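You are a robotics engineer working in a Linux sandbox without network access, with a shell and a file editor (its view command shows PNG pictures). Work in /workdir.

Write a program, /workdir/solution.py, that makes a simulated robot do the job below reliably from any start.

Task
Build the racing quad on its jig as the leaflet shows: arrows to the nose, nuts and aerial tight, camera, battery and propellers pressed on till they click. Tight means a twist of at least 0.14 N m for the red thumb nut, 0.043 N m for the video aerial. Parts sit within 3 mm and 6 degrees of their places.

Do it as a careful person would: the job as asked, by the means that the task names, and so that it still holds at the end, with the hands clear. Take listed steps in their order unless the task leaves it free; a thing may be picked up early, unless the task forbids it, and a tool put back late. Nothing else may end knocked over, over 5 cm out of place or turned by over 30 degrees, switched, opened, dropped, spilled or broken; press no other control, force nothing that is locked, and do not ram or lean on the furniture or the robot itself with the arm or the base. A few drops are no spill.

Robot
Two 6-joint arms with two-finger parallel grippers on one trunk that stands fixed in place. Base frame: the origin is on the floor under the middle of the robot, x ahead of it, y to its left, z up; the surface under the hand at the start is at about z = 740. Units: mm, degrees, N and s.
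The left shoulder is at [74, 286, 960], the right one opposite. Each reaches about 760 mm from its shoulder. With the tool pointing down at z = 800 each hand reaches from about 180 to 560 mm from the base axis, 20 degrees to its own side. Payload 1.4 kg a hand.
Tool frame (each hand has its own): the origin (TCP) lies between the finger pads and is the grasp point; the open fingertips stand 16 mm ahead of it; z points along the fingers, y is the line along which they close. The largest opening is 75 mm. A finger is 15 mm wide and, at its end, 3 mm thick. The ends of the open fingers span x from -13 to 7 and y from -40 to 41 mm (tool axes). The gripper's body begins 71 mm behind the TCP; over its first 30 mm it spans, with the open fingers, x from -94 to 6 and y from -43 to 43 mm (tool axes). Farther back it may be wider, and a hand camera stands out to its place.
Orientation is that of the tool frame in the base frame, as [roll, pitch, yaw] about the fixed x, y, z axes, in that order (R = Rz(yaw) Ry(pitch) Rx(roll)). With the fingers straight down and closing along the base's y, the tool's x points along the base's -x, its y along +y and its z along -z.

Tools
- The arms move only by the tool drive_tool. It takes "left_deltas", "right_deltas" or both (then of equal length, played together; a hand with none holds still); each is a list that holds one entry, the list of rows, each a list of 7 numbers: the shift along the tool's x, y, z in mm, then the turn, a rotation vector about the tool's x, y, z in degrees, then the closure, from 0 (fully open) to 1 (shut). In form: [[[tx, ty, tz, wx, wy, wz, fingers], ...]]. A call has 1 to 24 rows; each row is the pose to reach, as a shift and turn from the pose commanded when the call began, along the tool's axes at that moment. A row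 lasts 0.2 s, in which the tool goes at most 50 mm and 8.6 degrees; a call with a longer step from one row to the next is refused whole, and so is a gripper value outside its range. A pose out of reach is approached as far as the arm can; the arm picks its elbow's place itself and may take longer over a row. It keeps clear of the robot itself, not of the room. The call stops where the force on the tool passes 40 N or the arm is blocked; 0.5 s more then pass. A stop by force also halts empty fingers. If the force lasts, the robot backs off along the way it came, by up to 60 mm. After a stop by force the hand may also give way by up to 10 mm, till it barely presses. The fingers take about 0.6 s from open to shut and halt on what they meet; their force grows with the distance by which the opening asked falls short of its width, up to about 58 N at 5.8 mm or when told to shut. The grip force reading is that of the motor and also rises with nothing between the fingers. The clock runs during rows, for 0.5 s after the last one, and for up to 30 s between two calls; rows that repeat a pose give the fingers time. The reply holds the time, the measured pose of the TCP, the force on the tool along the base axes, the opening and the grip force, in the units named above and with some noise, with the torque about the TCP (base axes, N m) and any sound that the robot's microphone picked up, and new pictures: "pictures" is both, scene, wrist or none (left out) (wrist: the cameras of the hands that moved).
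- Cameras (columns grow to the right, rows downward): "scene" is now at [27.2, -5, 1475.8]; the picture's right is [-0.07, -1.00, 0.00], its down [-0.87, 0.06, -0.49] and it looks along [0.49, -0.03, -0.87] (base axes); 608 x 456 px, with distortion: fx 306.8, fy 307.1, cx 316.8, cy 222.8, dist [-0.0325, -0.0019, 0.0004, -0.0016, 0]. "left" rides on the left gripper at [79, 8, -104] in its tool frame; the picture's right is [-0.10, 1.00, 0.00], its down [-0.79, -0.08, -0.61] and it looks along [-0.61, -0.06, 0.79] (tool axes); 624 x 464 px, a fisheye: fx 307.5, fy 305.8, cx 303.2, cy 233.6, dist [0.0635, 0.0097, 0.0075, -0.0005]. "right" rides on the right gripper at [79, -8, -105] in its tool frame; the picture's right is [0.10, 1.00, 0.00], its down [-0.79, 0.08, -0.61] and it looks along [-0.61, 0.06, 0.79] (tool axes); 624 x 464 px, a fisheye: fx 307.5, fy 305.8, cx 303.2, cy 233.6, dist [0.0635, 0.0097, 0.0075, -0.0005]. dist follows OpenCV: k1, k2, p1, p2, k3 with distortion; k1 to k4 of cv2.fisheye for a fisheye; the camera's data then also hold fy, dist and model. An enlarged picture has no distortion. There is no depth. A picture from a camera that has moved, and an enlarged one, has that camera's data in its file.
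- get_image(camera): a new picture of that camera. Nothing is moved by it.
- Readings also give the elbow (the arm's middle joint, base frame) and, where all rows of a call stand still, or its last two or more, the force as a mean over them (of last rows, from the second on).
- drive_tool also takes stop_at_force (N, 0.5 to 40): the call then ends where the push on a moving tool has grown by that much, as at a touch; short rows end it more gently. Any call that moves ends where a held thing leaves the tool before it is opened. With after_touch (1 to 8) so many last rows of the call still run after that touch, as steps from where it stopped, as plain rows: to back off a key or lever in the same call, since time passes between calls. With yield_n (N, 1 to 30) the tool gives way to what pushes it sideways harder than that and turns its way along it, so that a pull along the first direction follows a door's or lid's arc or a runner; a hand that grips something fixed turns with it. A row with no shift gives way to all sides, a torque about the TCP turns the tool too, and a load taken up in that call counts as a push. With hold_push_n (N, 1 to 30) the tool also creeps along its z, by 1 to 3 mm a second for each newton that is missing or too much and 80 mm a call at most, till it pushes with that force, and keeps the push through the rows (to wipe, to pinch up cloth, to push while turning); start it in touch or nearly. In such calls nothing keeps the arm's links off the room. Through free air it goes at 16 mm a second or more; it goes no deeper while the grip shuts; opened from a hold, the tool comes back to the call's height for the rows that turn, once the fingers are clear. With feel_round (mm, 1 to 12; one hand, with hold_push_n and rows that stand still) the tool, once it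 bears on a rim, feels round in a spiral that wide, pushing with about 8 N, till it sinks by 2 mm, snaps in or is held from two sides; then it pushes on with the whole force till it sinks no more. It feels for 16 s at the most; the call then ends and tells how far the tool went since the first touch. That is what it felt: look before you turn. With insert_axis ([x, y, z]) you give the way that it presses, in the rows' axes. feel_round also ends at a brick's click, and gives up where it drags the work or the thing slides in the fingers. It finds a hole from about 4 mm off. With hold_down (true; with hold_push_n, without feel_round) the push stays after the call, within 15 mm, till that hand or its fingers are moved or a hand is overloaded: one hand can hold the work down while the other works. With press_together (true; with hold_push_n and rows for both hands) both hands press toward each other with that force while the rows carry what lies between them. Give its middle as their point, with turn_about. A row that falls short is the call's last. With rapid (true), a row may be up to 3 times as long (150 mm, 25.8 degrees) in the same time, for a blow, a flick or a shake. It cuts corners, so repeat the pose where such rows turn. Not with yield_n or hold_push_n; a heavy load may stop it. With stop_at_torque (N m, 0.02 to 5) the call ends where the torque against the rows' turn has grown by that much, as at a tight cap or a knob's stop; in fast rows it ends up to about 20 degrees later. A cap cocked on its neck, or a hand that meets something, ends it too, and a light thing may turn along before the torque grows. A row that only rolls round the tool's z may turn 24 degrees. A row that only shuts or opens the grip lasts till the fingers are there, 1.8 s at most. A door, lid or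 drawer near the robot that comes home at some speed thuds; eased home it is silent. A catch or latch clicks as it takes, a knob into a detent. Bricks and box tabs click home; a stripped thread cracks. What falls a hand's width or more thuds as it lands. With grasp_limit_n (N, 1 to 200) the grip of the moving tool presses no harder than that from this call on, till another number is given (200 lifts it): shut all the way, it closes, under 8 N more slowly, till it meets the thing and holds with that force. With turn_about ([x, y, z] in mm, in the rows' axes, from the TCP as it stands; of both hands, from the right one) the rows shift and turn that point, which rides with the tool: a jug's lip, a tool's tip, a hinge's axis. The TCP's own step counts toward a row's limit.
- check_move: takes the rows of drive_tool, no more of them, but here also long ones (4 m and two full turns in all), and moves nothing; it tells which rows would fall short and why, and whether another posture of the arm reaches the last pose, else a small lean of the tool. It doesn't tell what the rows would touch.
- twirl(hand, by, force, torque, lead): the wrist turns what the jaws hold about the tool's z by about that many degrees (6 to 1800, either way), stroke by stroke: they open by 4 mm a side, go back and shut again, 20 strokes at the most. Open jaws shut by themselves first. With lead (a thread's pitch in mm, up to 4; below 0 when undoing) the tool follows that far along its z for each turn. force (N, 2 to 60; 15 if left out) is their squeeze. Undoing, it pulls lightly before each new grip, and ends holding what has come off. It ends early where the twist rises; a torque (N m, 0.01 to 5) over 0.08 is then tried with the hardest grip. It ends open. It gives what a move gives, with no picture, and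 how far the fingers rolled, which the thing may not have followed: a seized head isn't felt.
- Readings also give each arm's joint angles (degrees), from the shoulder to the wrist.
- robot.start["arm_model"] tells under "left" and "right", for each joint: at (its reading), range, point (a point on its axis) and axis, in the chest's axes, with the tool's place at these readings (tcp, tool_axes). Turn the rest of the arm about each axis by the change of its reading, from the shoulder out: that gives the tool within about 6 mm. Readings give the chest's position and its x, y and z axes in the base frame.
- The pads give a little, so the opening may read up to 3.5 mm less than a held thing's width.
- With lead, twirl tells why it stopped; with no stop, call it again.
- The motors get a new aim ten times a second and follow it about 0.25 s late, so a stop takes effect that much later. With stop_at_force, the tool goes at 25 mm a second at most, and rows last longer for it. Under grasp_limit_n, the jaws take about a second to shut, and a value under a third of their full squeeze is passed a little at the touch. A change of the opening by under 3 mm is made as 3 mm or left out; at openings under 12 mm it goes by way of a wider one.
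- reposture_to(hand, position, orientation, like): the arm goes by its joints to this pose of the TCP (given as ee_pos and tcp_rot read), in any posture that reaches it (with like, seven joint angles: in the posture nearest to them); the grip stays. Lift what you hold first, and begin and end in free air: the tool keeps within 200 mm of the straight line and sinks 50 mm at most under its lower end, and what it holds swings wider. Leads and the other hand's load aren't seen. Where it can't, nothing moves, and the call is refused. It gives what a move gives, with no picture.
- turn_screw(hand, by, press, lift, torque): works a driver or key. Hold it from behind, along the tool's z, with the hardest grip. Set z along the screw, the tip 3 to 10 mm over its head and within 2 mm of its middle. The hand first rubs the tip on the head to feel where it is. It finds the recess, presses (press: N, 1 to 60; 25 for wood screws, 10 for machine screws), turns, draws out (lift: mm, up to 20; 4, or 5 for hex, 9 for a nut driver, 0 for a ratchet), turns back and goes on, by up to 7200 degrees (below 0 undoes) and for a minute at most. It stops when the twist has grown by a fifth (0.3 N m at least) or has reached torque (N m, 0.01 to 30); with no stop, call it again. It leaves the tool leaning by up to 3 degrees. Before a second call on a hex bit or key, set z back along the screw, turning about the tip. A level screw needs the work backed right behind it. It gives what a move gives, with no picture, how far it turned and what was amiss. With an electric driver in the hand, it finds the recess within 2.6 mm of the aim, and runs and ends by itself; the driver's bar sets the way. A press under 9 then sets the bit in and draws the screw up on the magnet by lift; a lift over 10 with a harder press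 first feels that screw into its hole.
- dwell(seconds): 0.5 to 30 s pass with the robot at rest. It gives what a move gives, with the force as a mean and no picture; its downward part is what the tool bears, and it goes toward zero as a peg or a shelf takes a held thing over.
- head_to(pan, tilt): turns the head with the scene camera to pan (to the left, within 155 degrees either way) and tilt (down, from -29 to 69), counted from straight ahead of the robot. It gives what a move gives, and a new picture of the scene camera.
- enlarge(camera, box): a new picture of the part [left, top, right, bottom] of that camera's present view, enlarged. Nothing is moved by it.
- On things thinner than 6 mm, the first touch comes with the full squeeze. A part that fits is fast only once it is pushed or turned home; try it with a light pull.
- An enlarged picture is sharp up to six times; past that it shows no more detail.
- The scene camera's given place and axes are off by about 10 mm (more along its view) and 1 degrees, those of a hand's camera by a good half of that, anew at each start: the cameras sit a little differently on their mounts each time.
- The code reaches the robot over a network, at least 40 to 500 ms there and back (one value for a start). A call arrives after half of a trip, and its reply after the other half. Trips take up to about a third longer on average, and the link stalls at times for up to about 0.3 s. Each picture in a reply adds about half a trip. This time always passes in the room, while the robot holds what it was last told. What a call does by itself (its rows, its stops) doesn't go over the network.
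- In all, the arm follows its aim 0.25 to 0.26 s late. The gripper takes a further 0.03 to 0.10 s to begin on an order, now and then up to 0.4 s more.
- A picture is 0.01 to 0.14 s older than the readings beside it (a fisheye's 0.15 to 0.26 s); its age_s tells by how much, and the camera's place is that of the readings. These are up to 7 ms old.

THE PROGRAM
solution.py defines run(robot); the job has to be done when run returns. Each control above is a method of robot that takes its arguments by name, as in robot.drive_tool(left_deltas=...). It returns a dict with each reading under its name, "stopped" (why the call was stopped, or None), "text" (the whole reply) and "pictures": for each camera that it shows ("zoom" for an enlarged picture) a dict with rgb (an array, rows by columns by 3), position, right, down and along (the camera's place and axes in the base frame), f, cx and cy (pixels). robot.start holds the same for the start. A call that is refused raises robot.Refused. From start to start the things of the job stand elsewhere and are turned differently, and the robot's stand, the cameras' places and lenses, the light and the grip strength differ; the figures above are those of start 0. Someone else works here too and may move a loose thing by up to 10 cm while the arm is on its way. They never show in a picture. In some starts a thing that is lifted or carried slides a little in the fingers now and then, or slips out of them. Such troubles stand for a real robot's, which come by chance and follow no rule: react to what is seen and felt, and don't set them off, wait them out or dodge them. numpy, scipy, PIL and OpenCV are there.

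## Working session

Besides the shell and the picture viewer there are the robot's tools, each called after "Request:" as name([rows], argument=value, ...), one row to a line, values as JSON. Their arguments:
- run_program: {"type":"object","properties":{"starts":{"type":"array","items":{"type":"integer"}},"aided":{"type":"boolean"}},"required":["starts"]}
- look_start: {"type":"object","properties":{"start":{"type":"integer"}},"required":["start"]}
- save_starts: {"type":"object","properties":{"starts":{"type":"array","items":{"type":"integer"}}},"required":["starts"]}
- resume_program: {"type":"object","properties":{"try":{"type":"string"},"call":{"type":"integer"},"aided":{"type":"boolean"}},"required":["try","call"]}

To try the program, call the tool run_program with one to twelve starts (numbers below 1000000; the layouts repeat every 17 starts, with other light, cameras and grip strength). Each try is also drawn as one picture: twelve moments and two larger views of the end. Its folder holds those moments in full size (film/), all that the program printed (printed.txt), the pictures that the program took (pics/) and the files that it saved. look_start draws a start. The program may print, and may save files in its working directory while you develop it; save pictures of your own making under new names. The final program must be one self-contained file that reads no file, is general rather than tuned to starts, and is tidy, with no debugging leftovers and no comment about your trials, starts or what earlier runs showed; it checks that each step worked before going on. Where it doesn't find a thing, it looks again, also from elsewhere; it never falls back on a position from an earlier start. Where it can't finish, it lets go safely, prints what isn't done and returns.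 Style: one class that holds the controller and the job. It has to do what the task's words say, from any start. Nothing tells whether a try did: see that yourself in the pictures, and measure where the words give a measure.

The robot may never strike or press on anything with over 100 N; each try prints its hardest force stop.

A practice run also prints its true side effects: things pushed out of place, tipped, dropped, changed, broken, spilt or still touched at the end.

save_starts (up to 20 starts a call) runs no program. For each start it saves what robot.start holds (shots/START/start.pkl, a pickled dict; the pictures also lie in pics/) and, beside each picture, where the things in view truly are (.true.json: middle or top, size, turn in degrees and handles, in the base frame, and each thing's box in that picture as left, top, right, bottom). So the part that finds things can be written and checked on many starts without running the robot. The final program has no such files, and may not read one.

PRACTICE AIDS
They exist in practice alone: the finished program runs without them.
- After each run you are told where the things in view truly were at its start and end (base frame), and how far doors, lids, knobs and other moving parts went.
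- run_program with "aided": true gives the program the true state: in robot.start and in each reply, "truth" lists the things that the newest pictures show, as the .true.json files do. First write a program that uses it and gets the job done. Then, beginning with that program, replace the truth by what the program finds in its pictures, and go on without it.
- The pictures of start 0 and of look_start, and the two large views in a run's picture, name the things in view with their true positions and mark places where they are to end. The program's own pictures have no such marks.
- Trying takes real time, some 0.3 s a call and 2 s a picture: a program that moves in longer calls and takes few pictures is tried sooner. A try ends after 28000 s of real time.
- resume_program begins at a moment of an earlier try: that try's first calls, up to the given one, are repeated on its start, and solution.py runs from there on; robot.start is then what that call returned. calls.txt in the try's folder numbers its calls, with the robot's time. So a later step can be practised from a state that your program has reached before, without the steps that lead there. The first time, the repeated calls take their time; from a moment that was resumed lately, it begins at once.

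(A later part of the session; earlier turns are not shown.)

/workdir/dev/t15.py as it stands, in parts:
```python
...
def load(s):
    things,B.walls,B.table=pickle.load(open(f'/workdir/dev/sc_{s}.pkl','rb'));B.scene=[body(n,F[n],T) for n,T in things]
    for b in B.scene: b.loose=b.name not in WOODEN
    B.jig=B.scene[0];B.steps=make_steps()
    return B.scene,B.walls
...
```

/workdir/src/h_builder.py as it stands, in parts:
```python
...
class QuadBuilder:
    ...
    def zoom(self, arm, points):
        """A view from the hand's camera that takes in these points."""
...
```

View /tmp/leaf2.png

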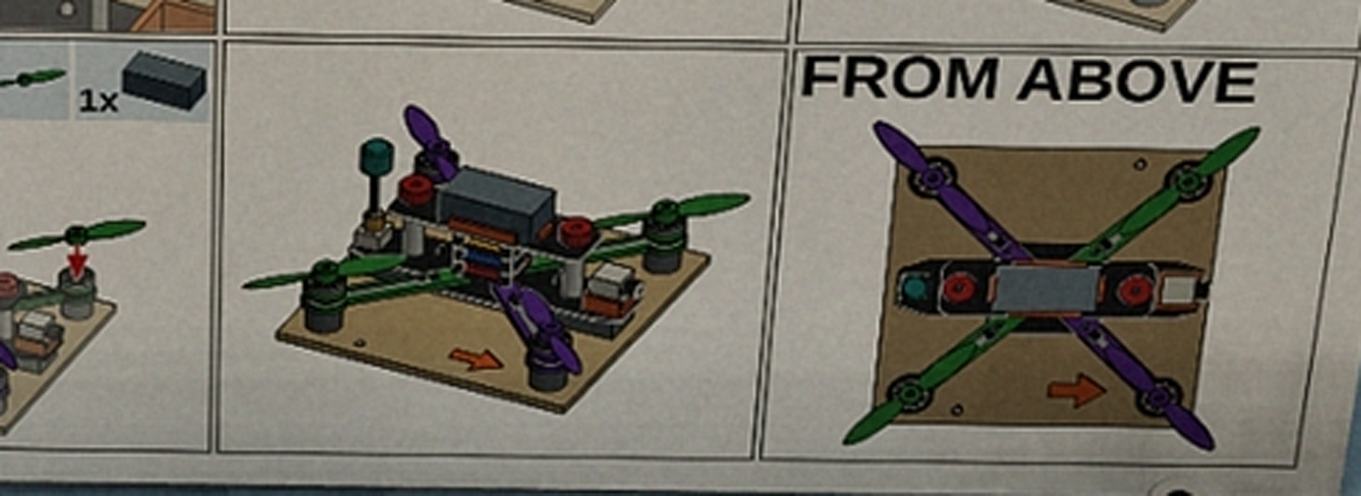

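View /tmp/bat40.png

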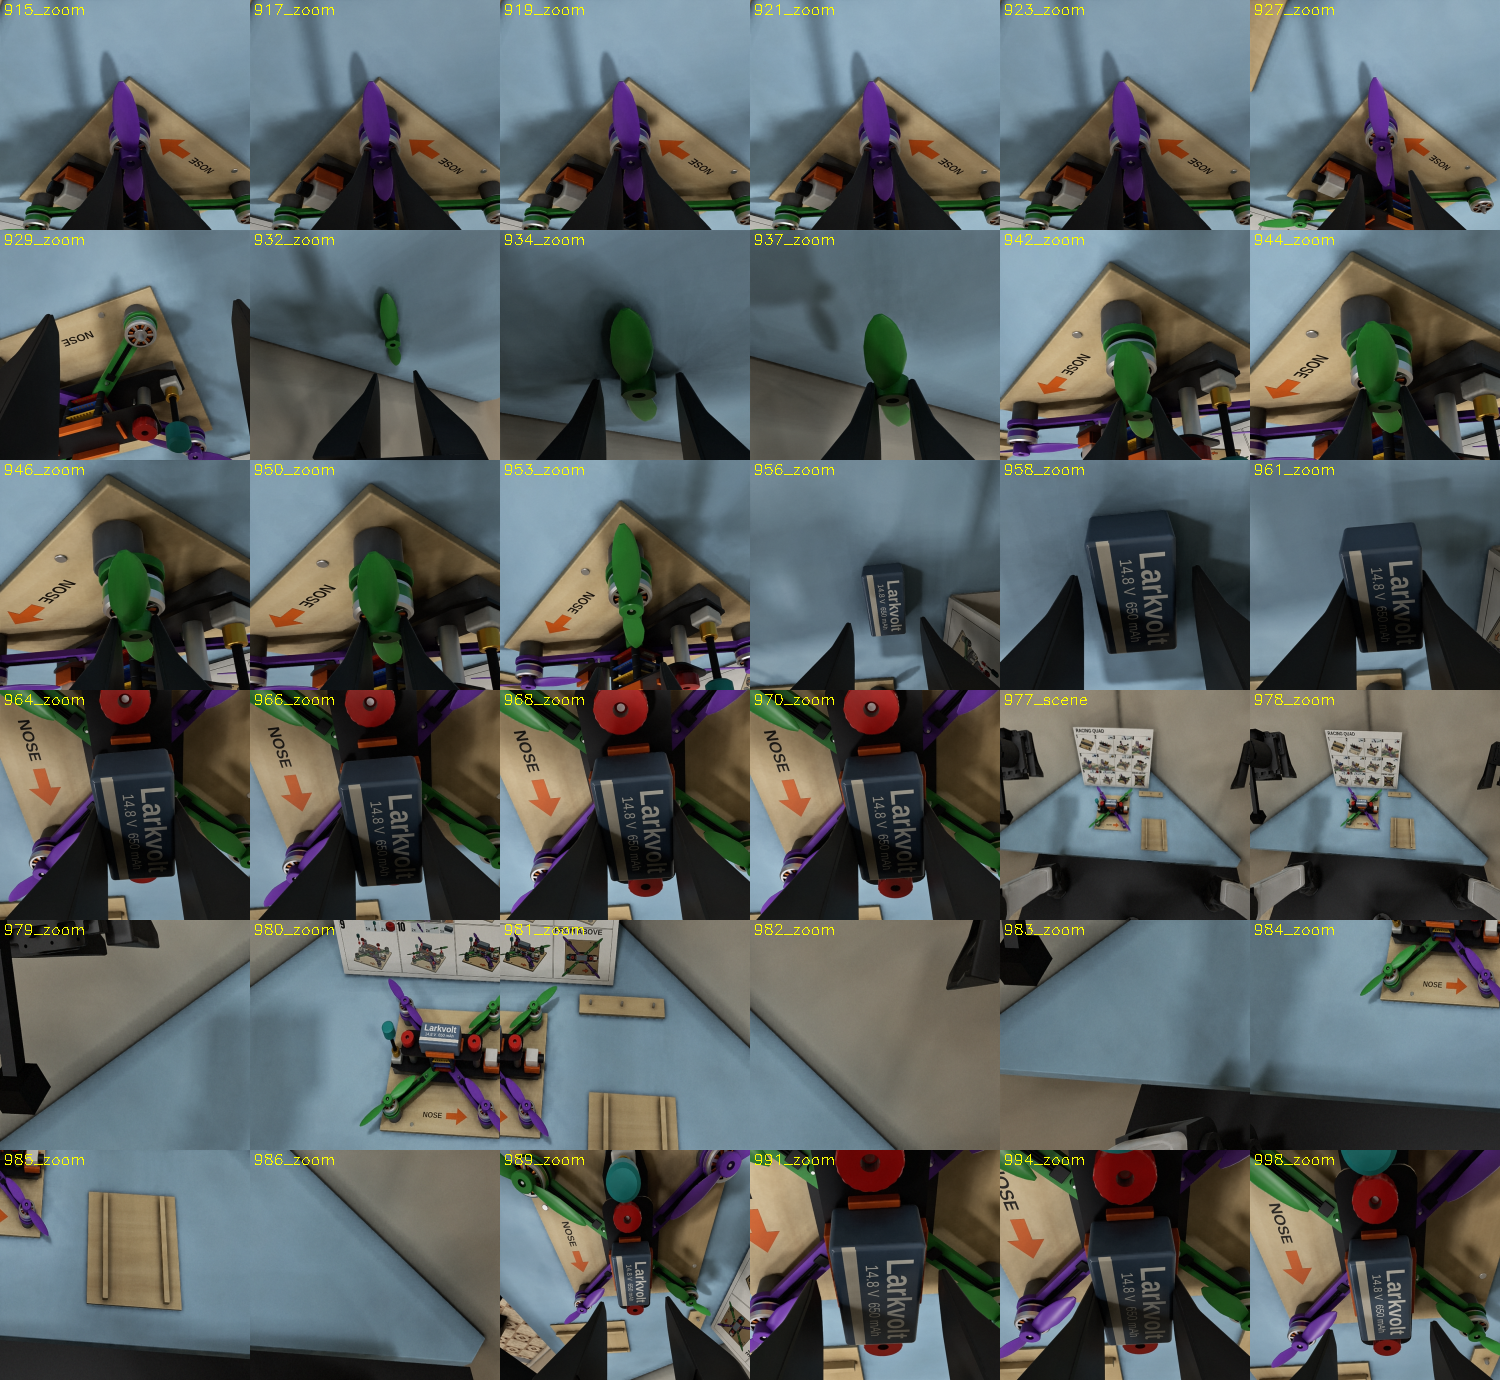

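```bash
cd /workdir && awk '/def press\(/,/def set_aside/' solution.py
```

```text
    def press(self, arm, force):
        """Presses the held part straight down and eases off again; each joint is commanded past its place by as much as it gives."""
        posture = posture_of(arm.side, pose(arm.read[:3, 3], arm.aim[:3, :3]))
        give = give_of(arm.side, posture, arm.grip[:3, 3])
        forces = np.r_[np.arange(3, force, 3), force, force, np.arange(force - 5, 0, -5), 0]
        if self.drive(arm, list(links_of(arm.side, posture + np.outer(forces, give))[0]))["stopped"]:
            arm.aim = links_of(arm.side, posture_of(arm.side, arm.read) + FORCE_AFTER_STOP * give)[0]
            self.drive(arm, [links_of(arm.side, posture)[0]] * 2)

    def clicked(self):
        return "snap" in self.sounds

    def click(self, arm, height):
        """Presses ever harder till the part clicks, but only once if it seems to rest on a ledge; tells if that is all that can be done."""
        for force in CLICK_FORCES:
            if self.clicked():
                break
            if force > CLICK_FORCES[0] and height > RESTS["click"] + 2:
                return False
            self.press(arm, force)
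        return True

    def find_motor(self, seat):
        """Looks how the motor arm under a seat has swung on its pins; gives that change of its pose."""
        base = self.base_of(seat)
        before = base.T
        for roll in (0, 60, -60):
            arm, tool = vantage(map_space(self.scene, self.walls), self.arms, self.place_of(seat)[:3, 3], roll)
            if arm:
                self.take_turn(arm)
                self.travel(arm, tool, OPEN)
                view = self.look(arm, self.surroundings(base.T, base.form, 40))
                found = seek(view, base, self.scene, spread_of(0.3, 0.3, 0.3, 3), 10)
                if view.placed and found.score > 0.5 and found.seen > 2 * FEW:
                    settle(base, found.T, base.spread)
                    break
        return base.T @ inverse(before)

    def straighten(self, arm, seat):
        """Swings a motor arm, by the propeller on it, to the middle of its play.  A dying sway overcomes the joints' friction."""
        across, rest = self.place_of(seat.base)[:3, 1], pose(arm.read[:3, 3] - UP / 2, arm.aim[:3, :3])
        for _ in range(4):
            miss = self.miss_of(arm, lambda: self.place_of(seat.base) @ seat.T) @ across
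            if abs(miss) < 1:
                break
            rest = shifted(rest, -np.clip(miss, -3, 3) * across)
            self.drive_freely(arm, [shifted(rest, sway * across) for sway in np.linspace(6, 0, 13) * (-1) ** np.arange(13)])

    def put(self, move):
        """Puts the held part on its seat and makes it fast."""
        arm, part, seat = move.arm, move.part, move.seat
        base = self.base_of(seat)
        relative = inverse(base.T) @ move.goal

        def goal():
            return base.T @ relative

        self.sounds, height = "", self.height_on(seat, part)
        try:
            for height in self.landings(arm, goal, seat, height):
                if seat.swings:
                    settle(base, self.place_of(seat.base), base.spread)
                height = self.push_home(arm, goal, seat, height)
                if seat.fastening != "click" or self.click(arm, height):
                    break
            if seat.swings and self.clicked():
                self.straighten(arm, seat)
        except Trouble:
            if not (self.clicked() and arm.held):
                raise
            height = 0.0
        settle(part, raised(goal(), height), spread_of(0.3, 1, 0.3, 1))
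        try:
            if seat.fastening == "thread":
                self.screw(move, goal(), height)
            elif seat.fastening and not self.clicked():
                raise Trouble(f"the {part.name} did not click")
        finally:
            self.let_go(arm, move.release)
        if seat.fastening:
            self.fill(seat, part, goal())
        self.rise(arm, 35)
        self.check_seated(arm, part, goal, seat)

    def check_seated(self, arm, part, goal, seat):
        """Looks where the part has come to lie; one that isn't made fast has to be seen home."""
        view = self.look(arm, self.surroundings(goal(), part.form, 25))
        found = seek(view, body(part.name, part.form, goal()), [thing for thing in self.scene if thing is not part], spread_of(0.3, 2.5, 1.5, 1), 4)
        miss = step_of(inverse(goal()) @ found.T)
        if not seat.fastening and (found.score < SEEN or miss[2] > 2.5 or norm(miss[3:]) > 4):
            settle(part, found.T, found.spread)
            raise Trouble(f"the {part.name} is not home")
        self.fill(seat, part, found.T if found.score > 0.45 else goal())

    @staticmethod
    def fill(seat, part, T):
        settle(part, T, spread_of(0.3, 0.3, 0.3, 1))
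        part.loose, seat.part = False, part

    def swing(self, arm, goal, hold, start, end, stride):
        """The commands that turn the hand's hold on a part about the goal's axis, from one angle to another."""
        angles = np.linspace(start, end, int(abs(end - start) / stride) + 2)
        return list(command_for(arm, np.array([goal @ flat(0, 0, 0, angle) @ hold for angle in angles])))

    def stroke(self, arm, goal, hold, start, end, **options):
        """Turns the part clockwise; tells if that was stopped, and the twist that is read at the end."""
        rows = self.swing(arm, raised(goal, -2), hold, start, end, 8.1)
        reply = self.drive(arm, rows + rows[-1:], **options)
        return reply["stopped"], reply[arm.side + "_ft_torque"][2]

    def grip_anew(self, arm, goal, grasp, angle):
        """Lets go of a part on its thread, turns back above it and takes it again."""
        self.set_opening(arm, grasp.width + 10)
        rows = self.swing(arm, raised(goal, 26), grasp.T, angle, 0, 17)
        self.drive(arm, [raised(arm.aim, 14), rows[0], *rows], rapid=True)
        for _ in range(4):
            trailed = self.descend(arm, goal @ grasp.T, 24)
            arm.aim = shifted(arm.aim, np.clip(trailed, -2.5, 2.5))
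            if norm(trailed) < 2.5:
                break
        self.set_opening(arm, 0, grasp_limit_n=FULL_SQUEEZE)

    def screw(self, move, goal, height):
        """Turns the part down its thread, stroke by stroke, and in small steps once it bites, till two readings show it tight."""
        arm, part, grasp, wanted = move.arm, move.part, move.grasp, TWISTS[move.part.name]
        hold, angle, turned, careful, idle, twists = inverse(arm.grip), 0.0, 0.0, False, [], [0.0]
        arm.held, move.seat.begun = None, True
        while turned < 9 * 360:
            place = raised(goal, max(0.0, height - PITCH * turned / 360))
            settle(part, place, part.spread)
            if angle < 6 - move.stroke or arm.gap < grasp.width - 5:
                self.grip_anew(arm, place, grasp, angle)
                hold, angle = grasp.T, 0.0
            end = max(angle - 8 if careful else -180, -move.stroke)
            stopped, twist = self.stroke(arm, place, hold, angle, end, **({} if careful else {"stop_at_torque": 0.5 * wanted}))
            if stopped:
                end = yaw_of(inverse(goal) @ self.hand_pose(arm) @ inverse(hold))
            elif angle - end > 30:
                idle.append(twist)
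            twists.append(0.0 if stopped else twist - np.median(idle or 0.02))
            if np.mean(sorted(twists[-12:])[-2:]) > wanted:
                return
            angle, turned, careful = end, turned + angle - end, stopped or twists[-1] > 0.35 * wanted
        raise Trouble(f"the {part.name} did not get tight")

    # ------------------------------------------------------------ planning

    def base_of(self, seat):
        return seat.base.part if seat.base else self.jig

    def place_of(self, seat):
        return self.base_of(seat).T @ seat.T

    def height_on(self, seat, part):
        """How high the part sits on the seat's guides; infinite if it isn't on them.  A begun thread holds it there."""
        misses = [step_of(inverse(self.place_of(seat)) @ T) for T in alike_poses(part.name, part.T) if part.name == seat.name]
        if seat.begun and misses and norm(carry(part.T, part.form.middle) - carry(self.place_of(seat), part.form.middle)) < 15:
            return np.clip(misses[0][2], 0, RESTS["thread"])
        return min([miss[2] for miss in misses if norm(miss[:2]) < 3 and miss[2] < seat.entry - 2 and norm(miss[3:]) < 15], default=np.inf)

    def lacking(self, seats):
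        """The kinds of which fewer parts are known than these seats need."""
        names = [seat.name for seat in seats]
        return [name for name in dict.fromkeys(names) if sum(part.loose and part.name == name for part in self.scene) < names.count(name)]

    def plan(self, seats):
        """The next move towards filling one of the seats.  Parts that lie on the jig come first."""
        places = [self.place_of(seat) for seat in seats]
        space = map_space(self.scene + [body(s.name, self.forms[s.name], T) for s, T in zip(seats, places)], self.walls)
        goals = [rate_site(space, self.arms, self.grasps[s.name], alike_poses(s.name, T), s.entry + 38, s.fastening)
                 for s, T in zip(seats, places)]
        parts = [part for part in self.scene if part.loose and part.name in [seat.name for seat in seats]]
        parts = [part for part in parts if self.over_jig(part.T[:3, 3])] or parts
        for part, (seat, goal) in product(parts, zip(seats, goals)):
            move = first_move(self.arms, self.grasps[seat.name], goal, goal)
            if np.isfinite(move.cost + self.height_on(seat, part)):
                move.part, move.seat, move.start = part, seat, raised(move.goal, self.height_on(seat, part))
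                return move
        space = map_space(self.scene, self.walls)
        starts = [rate_site(space, self.arms, self.grasps[part.name], alike_poses(part.name, part.T)) for part in parts]
        best = Record(cost=np.inf, hardship=np.inf)
        for by_stops in (False, True):
            for part, start in zip(parts, starts):
                if by_stops and (best.cost < REGRASP_COST + 6 or not np.isfinite(start.costs).any()):
                    continue
                stops = self.stops_for(part) if by_stops else ()
                for seat, goal, place in zip(seats, goals, places):
                    if seat.name == part.name:
                        move = first_move(self.arms, self.grasps[part.name], start, goal, stops)
                        move.part, move.seat = part, seat
                        move.cost += (max(T[0, 3] for T in places) - place[0, 3]) / 25
                        best = min(best, move, key=lambda m: m.cost)
        if best.hardship > HARDSHIP:
            best = min([best] + [self.plan_rough(space, part) for part in parts], key=lambda m: m.hardship)
        if not np.isfinite(best.cost):
            raise Trouble(f"no way was found to move the {parts[0].name}")
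        return best

    def plan_rough(self, space, part):
        """A way to get the part out of an awkward place."""
        others = map_space([thing for thing in self.scene if thing is not part], self.walls)
        move = best_drag(space, others, self.table, self.arms, self.grasps[part.name], part)
        if move.hardship > 2 * HARDSHIP:
            move = min(move, best_pinch(space, others, self.table, self.arms, part), key=lambda m: m.hardship)
        return move

    def stops_for(self, part):
        """Rated places on the table where the part can be laid down and grasped anew."""
        space = map_space([thing for thing in self.scene if thing is not part], self.walls)
        attitudes = [(0, 0)] + (STOPOVERS.get(part.name, []) if tilt_of(part.T) > 40 else [])
        return [rate_site(space, self.arms, self.grasps[part.name], alike_poses(part.name, T))
                for T in free_places(space, self.table, part.name, part.form, attitudes)]

    # ------------------------------------------------------------ the job

    def do_move(self, seats):
        move = self.plan(seats)
        if move.grasp is None:
            return self.drag(move)
        if move.final and move.seat.swings:
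            move.goal = self.find_motor(move.seat) @ move.goal
        try:
            self.take(move)
            if move.final:
                self.put(move)
            else:
                self.lift(move.arm)
                self.lay_down(move)
        except Trouble:
            move.grasp.cost += 2
            raise

    def set_aside(self, arm):
```

Request:
run_program(starts=[41,43,44,35])

```text
start 41: the program ran to its end; ended at 1986 s after 896 calls; force stops 0; side effects: none; picture: runs/038_start41/film.png
truly, at the start (base frame, mm): bottom plate middle [344.0, -408.0, 768.0], turned 127.0 degrees; green motor arm middle [252.0, 175.0, 755.0], turned 98.0 degrees; green motor arm middle [382.0, 206.0, 755.0], turned 86.0 degrees; purple motor arm middle [333.0, 230.0, 755.0], turned 59.0 degrees; purple motor arm middle [431.0, 175.0, 755.0], turned 97.0 degrees; red speed controller board middle [234.0, -165.0, 747.0], turned -135.0 degrees; blue flight controller board middle [420.0, -323.0, 746.0], turned 115.0 degrees; yellow video transmitter board middle [476.0, -186.0, 746.0], turned 70.0 degrees; top plate middle [362.0, -240.0, 759.0], turned -90.0 degrees; spacer sleeve middle [529.0, -170.0, 767.0], turned -90.0 degrees; spacer sleeve middle [529.0, -225.0, 767.0], turned -90.0 degrees; green push-on propeller middle [508.0, 385.0, 745.0], turned -33.0 degrees; green push-on propeller middle [313.0, 354.0, 745.0], turned -105.0 degrees; purple push-on propeller middle [404.0, 359.0, 745.0], turned -101.0 degrees; purple push-on propeller middle [284.0, 396.0, 745.0], turned -87.0 degrees; red thumb nut middle [298.0, -3.0, 747.0], turned 87.0 degrees
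truly, at the end (base frame, mm): bottom plate middle [414.0, -2.0, 790.0], turned -90.0 degrees; green motor arm middle [462.0, -47.0, 780.0], turned -44.0 degrees; green motor arm middle [367.0, 47.0, 780.0], turned 134.0 degrees; purple motor arm middle [461.0, 47.0, 780.0], turned 44.0 degrees; purple motor arm middle [367.0, -48.0, 780.0], turned -135.0 degrees; red speed controller board middle [414.0, -1.0, 775.0], turned -90.0 degrees; blue flight controller board middle [414.0, -1.0, 787.0], turned -90.0 degrees; yellow video transmitter board middle [414.0, -1.0, 799.0], turned -90.0 degrees; top plate middle [414.0, 0.0, 812.0], turned -90.0 degrees; spacer sleeve middle [414.0, 51.0, 785.0], turned -113.0 degrees; spacer sleeve middle [414.0, -53.0, 785.0], turned -83.0 degrees; green push-on propeller middle [489.0, -73.0, 791.0], turned -45.0 degrees; green push-on propeller middle [341.0, 75.0, 791.0], turned 135.0 degrees; purple push-on propeller middle [340.0, -75.0, 791.0], turned -136.0 degrees; purple push-on propeller middle [489.0, 73.0, 791.0], turned 46.0 degrees; red thumb nut middle [414.0, 51.0, 815.0], turned 159.0 degrees
The quad is built.

start 43: the program ran to its end; ended at 2055 s after 903 calls; force stops 0; side effects: none; picture: runs/038_start43/film.png
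truly, at the start (base frame, mm): bottom plate middle [242.0, -206.0, 782.0], turned -90.0 degrees; green motor arm middle [217.0, 253.0, 755.0], turned 89.0 degrees; green motor arm middle [306.0, 203.0, 755.0], turned 77.0 degrees; purple motor arm middle [224.0, 4.0, 755.0], turned 173.0 degrees; purple motor arm middle [401.0, 240.0, 755.0], turned 90.0 degrees; red speed controller board middle [393.0, -265.0, 746.0], turned -58.0 degrees; blue flight controller board middle [325.0, -344.0, 746.0], turned 56.0 degrees; yellow video transmitter board middle [199.0, -86.0, 746.0], turned 31.0 degrees; top plate middle [327.0, -205.0, 759.0], turned -90.0 degrees; spacer sleeve middle [494.0, -135.0, 767.0], turned -90.0 degrees; spacer sleeve middle [494.0, -190.0, 767.0], turned -90.0 degrees; green push-on propeller middle [367.0, 386.0, 745.0], turned -96.0 degrees; green push-on propeller middle [247.0, 113.0, 745.0], turned 117.0 degrees; purple push-on propeller middle [348.0, 361.0, 745.0], turned -103.0 degrees; purple push-on propeller middle [299.0, 442.0, 745.0], turned -162.0 degrees; red thumb nut middle [265.0, -367.0, 747.0], turned 29.0 degrees
truly, at the end (base frame, mm): bottom plate middle [379.0, 33.0, 790.0], turned -90.0 degrees; green motor arm middle [426.0, -12.0, 780.0], turned -45.0 degrees; green motor arm middle [332.0, 82.0, 780.0], turned 135.0 degrees; purple motor arm middle [332.0, -11.0, 780.0], turned -135.0 degrees; purple motor arm middle [426.0, 82.0, 780.0], turned 45.0 degrees; red speed controller board middle [379.0, 35.0, 775.0], turned -90.0 degrees; blue flight controller board middle [379.0, 35.0, 787.0], turned -90.0 degrees; yellow video transmitter board middle [379.0, 35.0, 799.0], turned -91.0 degrees; top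 plate middle [379.0, 35.0, 812.0], turned -90.0 degrees; spacer sleeve middle [379.0, 87.0, 785.0], turned 10.0 degrees; spacer sleeve middle [379.0, -17.0, 785.0], turned 124.0 degrees; green push-on propeller middle [306.0, 109.0, 791.0], turned -47.0 degrees; green push-on propeller middle [452.0, -39.0, 791.0], turned -45.0 degrees; purple push-on propeller middle [305.0, -38.0, 791.0], turned -135.0 degrees; purple push-on propeller middle [453.0, 109.0, 791.0], turned 45.0 degrees; red thumb nut middle [379.0, 87.0, 815.0], turned -156.0 degrees
The quad is built.

start 44: the program ran to its end; ended at 2924 s after 1467 calls; force stops 0; side effects: none; picture: runs/038_start44/film.png
truly, at the start (base frame, mm): bottom plate middle [379.0, 32.0, 772.0], turned 51.0 degrees; green motor arm middle [356.0, 109.0, 755.0], turned -143.0 degrees; green motor arm middle [502.0, 226.0, 755.0], turned 94.0 degrees; purple motor arm middle [380.0, 224.0, 755.0], turned 120.0 degrees; purple motor arm middle [538.0, 221.0, 755.0], turned 91.0 degrees; red speed controller board middle [549.0, -117.0, 746.0], turned -95.0 degrees; blue flight controller board middle [350.0, -91.0, 746.0], turned 83.0 degrees; yellow video transmitter board middle [568.0, -352.0, 746.0], turned 0.0 degrees; top plate middle [468.0, -205.0, 759.0], turned -90.0 degrees; spacer sleeve middle [635.0, -135.0, 767.0], turned -90.0 degrees; spacer sleeve middle [635.0, -190.0, 767.0], turned -90.0 degrees; green push-on propeller middle [522.0, 361.0, 745.0], turned -98.0 degrees; green push-on propeller middle [407.0, 415.0, 745.0], turned -75.0 degrees; purple push-on propeller middle [489.0, 396.0, 745.0], turned -88.0 degrees; purple push-on propeller middle [404.0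, 325.0, 745.0], turned -73.0 degrees; red thumb nut middle [395.0, -364.0, 747.0], turned 179.0 degrees
truly, at the end (base frame, mm): bottom plate middle [520.0, 34.0, 790.0], turned -91.0 degrees; green motor arm middle [474.0, 83.0, 780.0], turned 134.0 degrees; green motor arm middle [567.0, -12.0, 780.0], turned -45.0 degrees; purple motor arm middle [569.0, 80.0, 780.0], turned 42.0 degrees; purple motor arm middle [474.0, -12.0, 780.0], turned -133.0 degrees; red speed controller board middle [521.0, 36.0, 775.0], turned -91.0 degrees; blue flight controller board middle [521.0, 35.0, 787.0], turned -90.0 degrees; yellow video transmitter board middle [521.0, 35.0, 799.0], turned -91.0 degrees; top plate middle [521.0, 35.0, 812.0], turned -90.0 degrees; spacer sleeve middle [521.0, 87.0, 785.0], turned -61.0 degrees; spacer sleeve middle [520.0, -17.0, 785.0], turned -37.0 degrees; green push-on propeller middle [447.0, 110.0, 791.0], turned -43.0 degrees; green push-on propeller middle [594.0, -39.0, 791.0], turned -50.0 degrees; purple push-on propeller middle [448.0, -40.0, 791.0], turned -132.0 degrees; purple push-on propeller middle [597.0, 106.0, 791.0], turned -133.0 degrees; red thumb nut middle [521.0, 87.0, 815.0], turned -123.0 degrees
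Looking again: the purple propeller did not click.
Looking again: the fingers did not get round the purple propeller.
Looking again: the purple propeller did not click.
Looking again: the purple propeller does not lie as expected.
Looking again: the purple propeller did not click.
Looking again: the purple propeller did not click.
Looking again: no way was found to move the purple propeller.
Looking again: the fingers did not get round the purple propeller.
Looking again: the fingers did not get round the purple propeller.
Looking again: the fingers did not get round the purple propeller.
Looking again: the fingers did not get round the purple propeller.
Looking again: no way was found to move the purple propeller.
Looking again: no way was found to move the purple propeller.
Looking again: no way was found to move the purple propeller.
Looking again: no way was found to move the purple propeller.
Looking again: no way was found to move the purple propeller.
Looking again: no way was found to move the purple propeller.
Looking again: no way was found to move the purple propeller.
Looking again: no way was found to move the purple propeller.
Looking again: no way was found to move the purple propeller.
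Looking again: no way was found to move the purple propeller.
Looking again: no way was found to move the purple propeller.
Looking again: no way was found to move the purple propeller.
Looking again: no way was found to move the purple propeller.
Looking again: no way was found to move the purple propeller.
Looking again: no way was found to move the purple propeller.
Looking again: no way was found to move the purple propeller.
Looking again: no way was found to move the purple propeller.
Looking again: no way was found to move the purple propeller.
Stopped: no way was found to move the purple propeller. Not done: purple propeller, battery

start 35: the program ran to its end; ended at 2351 s after 1033 calls; force stops 0; side effects: none; picture: runs/038_start35/film.png
truly, at the start (base frame, mm): bottom plate middle [515.0, -353.0, 777.0], turned -137.0 degrees; green motor arm middle [376.0, 136.0, 755.0], turned -84.0 degrees; green motor arm middle [496.0, 203.0, 755.0], turned 118.0 degrees; purple motor arm middle [422.0, 240.0, 755.0], turned 90.0 degrees; purple motor arm middle [542.0, 240.0, 755.0], turned 90.0 degrees; red speed controller board middle [590.0, -368.0, 746.0], turned 139.0 degrees; blue flight controller board middle [556.0, -304.0, 746.0], turned -7.0 degrees; yellow video transmitter board middle [568.0, -203.0, 746.0], turned -126.0 degrees; top plate middle [468.0, -205.0, 759.0], turned -90.0 degrees; spacer sleeve middle [635.0, -135.0, 767.0], turned -90.0 degrees; spacer sleeve middle [635.0, -190.0, 767.0], turned -90.0 degrees; green push-on propeller middle [552.0, 412.0, 745.0], turned -91.0 degrees; green push-on propeller middle [470.0, 355.0, 745.0], turned -66.0 degrees; purple push-on propeller middle [391.0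, 340.0, 745.0], turned -114.0 degrees; purple push-on propeller middle [380.0, 441.0, 745.0], turned 36.0 degrees; red thumb nut middle [347.0, -9.0, 747.0], turned 146.0 degrees
truly, at the end (base frame, mm): bottom plate middle [520.0, 33.0, 790.0], turned -90.0 degrees; green motor arm middle [567.0, -13.0, 780.0], turned -46.0 degrees; green motor arm middle [474.0, 82.0, 780.0], turned 134.0 degrees; purple motor arm middle [474.0, -13.0, 780.0], turned -134.0 degrees; purple motor arm middle [568.0, 81.0, 780.0], turned 44.0 degrees; red speed controller board middle [520.0, 35.0, 775.0], turned -90.0 degrees; blue flight controller board middle [520.0, 35.0, 787.0], turned -90.0 degrees; yellow video transmitter board middle [521.0, 35.0, 799.0], turned -90.0 degrees; top plate middle [520.0, 35.0, 812.0], turned -91.0 degrees; spacer sleeve middle [521.0, 87.0, 785.0], turned -68.0 degrees; spacer sleeve middle [520.0, -17.0, 785.0], turned -48.0 degrees; green push-on propeller middle [594.0, -40.0, 791.0], turned -47.0 degrees; green push-on propeller middle [447.0, 109.0, 791.0], turned -44.0 degrees; purple push-on propeller middle [448.0, -40.0, 791.0], turned -135.0 degrees; purple push-on propeller middle [596.0, 108.0, 791.0], turned 46.0 degrees; red thumb nut middle [520.0, 87.0, 815.0], turned -76.0 degrees
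Looking again: the bottom plate slipped in the fingers.
Looking again: a bottom plate was not found.
Looking again: the camera has slid too far in the fingers.
The quad is built.
```

```bash
cd /workdir; R=runs/038_start44; ls $R/pics | grep png | wc -l; python - <<'E'
import glob,cv2,numpy as np,re
f=sorted(glob.glob('runs/038_start44/pics/*.png'),key=lambda p:int(p.split('/')[-1].split('_')[0]))
print([p.split('/')[-1][:-4] for p in f if 'scene' in p])
E
head -3 $R/calls.txt; grep -c . $R/calls.txt; grep -n head_to $R/calls.txt | tr '\n' ';'; ls $R/film
```

```text
585
['000_scene', '003_scene', '1011_scene', '1065_scene', '1082_scene', '1099_scene', '1158_scene', '1174_scene', '1203_scene', '1235_scene', '1272_scene', '1286_scene', '1303_scene', '1320_scene', '1337_scene', '1354_scene', '1364_scene', '1374_scene', '1384_scene', '1394_scene', '1404_scene', '1414_scene', '1424_scene', '1434_scene', '1444_scene', '1454_scene', '1464_scene', '1474_scene', '1484_scene', '1494_scene', '1504_scene', '1514_scene', '1524_scene']
1 1.9 s drive_tool
2 3.9 s drive_tool
3 5.3 s head_to
1467
3:3 5.3 s head_to;945:945 2172.4 s head_to;999:999 2287.3 s head_to;1016:1016 2315.6 s head_to;1033:1033 2345.6 s head_to;1092:1092 2469.9 s head_to;1108:1108 2499.3 s head_to;1137:1137 2549.6 s head_to;1169:1169 2623.1 s head_to;1206:1206 2690.2 s head_to;1220:1220 2712.5 s head_to;1237:1237 2737.0 s head_to;1254:1254 2761.9 s head_to;1271:1271 2786.7 s head_to;1288:1288 2811.8 s head_to;1298:1298 2818.2 s head_to;1308:1308 2824.6 s head_to;1318:1318 2830.8 s head_to;1328:1328 2837.3 s head_to;1338:1338 2843.6 s head_to;1348:1348 2849.7 s head_to;1358:1358 2856.0 s head_to;1368:1368 2862.2 s head_to;1378:1378 2868.4 s head_to;1388:1388 2874.8 s head_to;1398:1398 2881.3 s head_to;1408:1408 2887.6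 s head_to;1418:1418 2894.4 s head_to;1428:1428 2900.8 s head_to;1438:1438 2907.2 s head_to;1448:1448 2913.8 s head_to;1458:1458 2920.4 s head_to;00_0s.png
01_119s.png
02_498s.png
03_947s.png
04_1784s.png
05_2470s.png
06_2737s.png
07_2818s.png
08_2856s.png
09_2881s.png
10_2914s.png
11_2924s.png
```

View /workdir/runs/038_start44/film.png

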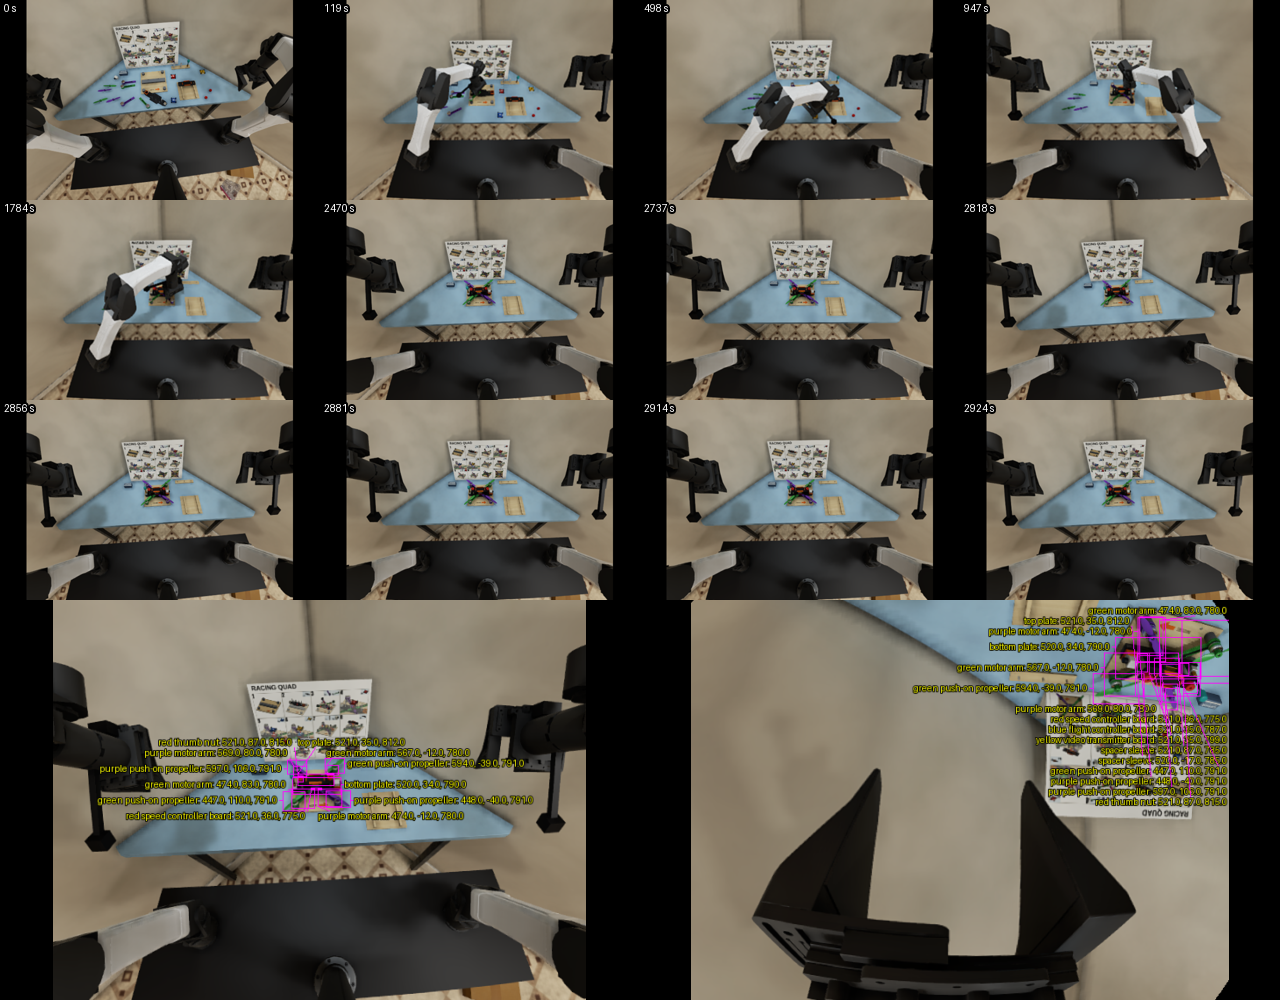

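```bash
cd /workdir && cat > /tmp/mm.py <<'E'
import glob,cv2,numpy as np,json,sys
run,a,b,out=sys.argv[1],int(sys.argv[2]),int(sys.argv[3]),sys.argv[4]
n=lambda p:int(p.split('/')[-1].split('_')[0])
f=sorted(glob.glob(f'runs/{run}/pics/*zoom.png'),key=n)
ims=[]
for p in f:
    if not a<=n(p)<=b: continue
    j=json.load(open(p[:-3]+'json'))
    if j['position'][2]>1300: continue
    i=cv2.resize(cv2.imread(p),(200,190),interpolation=cv2.INTER_AREA);cv2.putText(i,str(n(p)),(3,14),0,.5,(0,255,255),1);ims.append(i)
while len(ims)%8: ims.append(np.zeros_like(ims[0]))
cv2.imwrite(out,np.vstack([np.hstack(ims[k:k+8]) for k in range(0,len(ims),8)]))
E
python /tmp/mm.py 038_start44 880 1070 /tmp/m1.png; python /tmp/mm.py 038_start44 1070 1360 /tmp/m2.png
```

```text
(no output)
```

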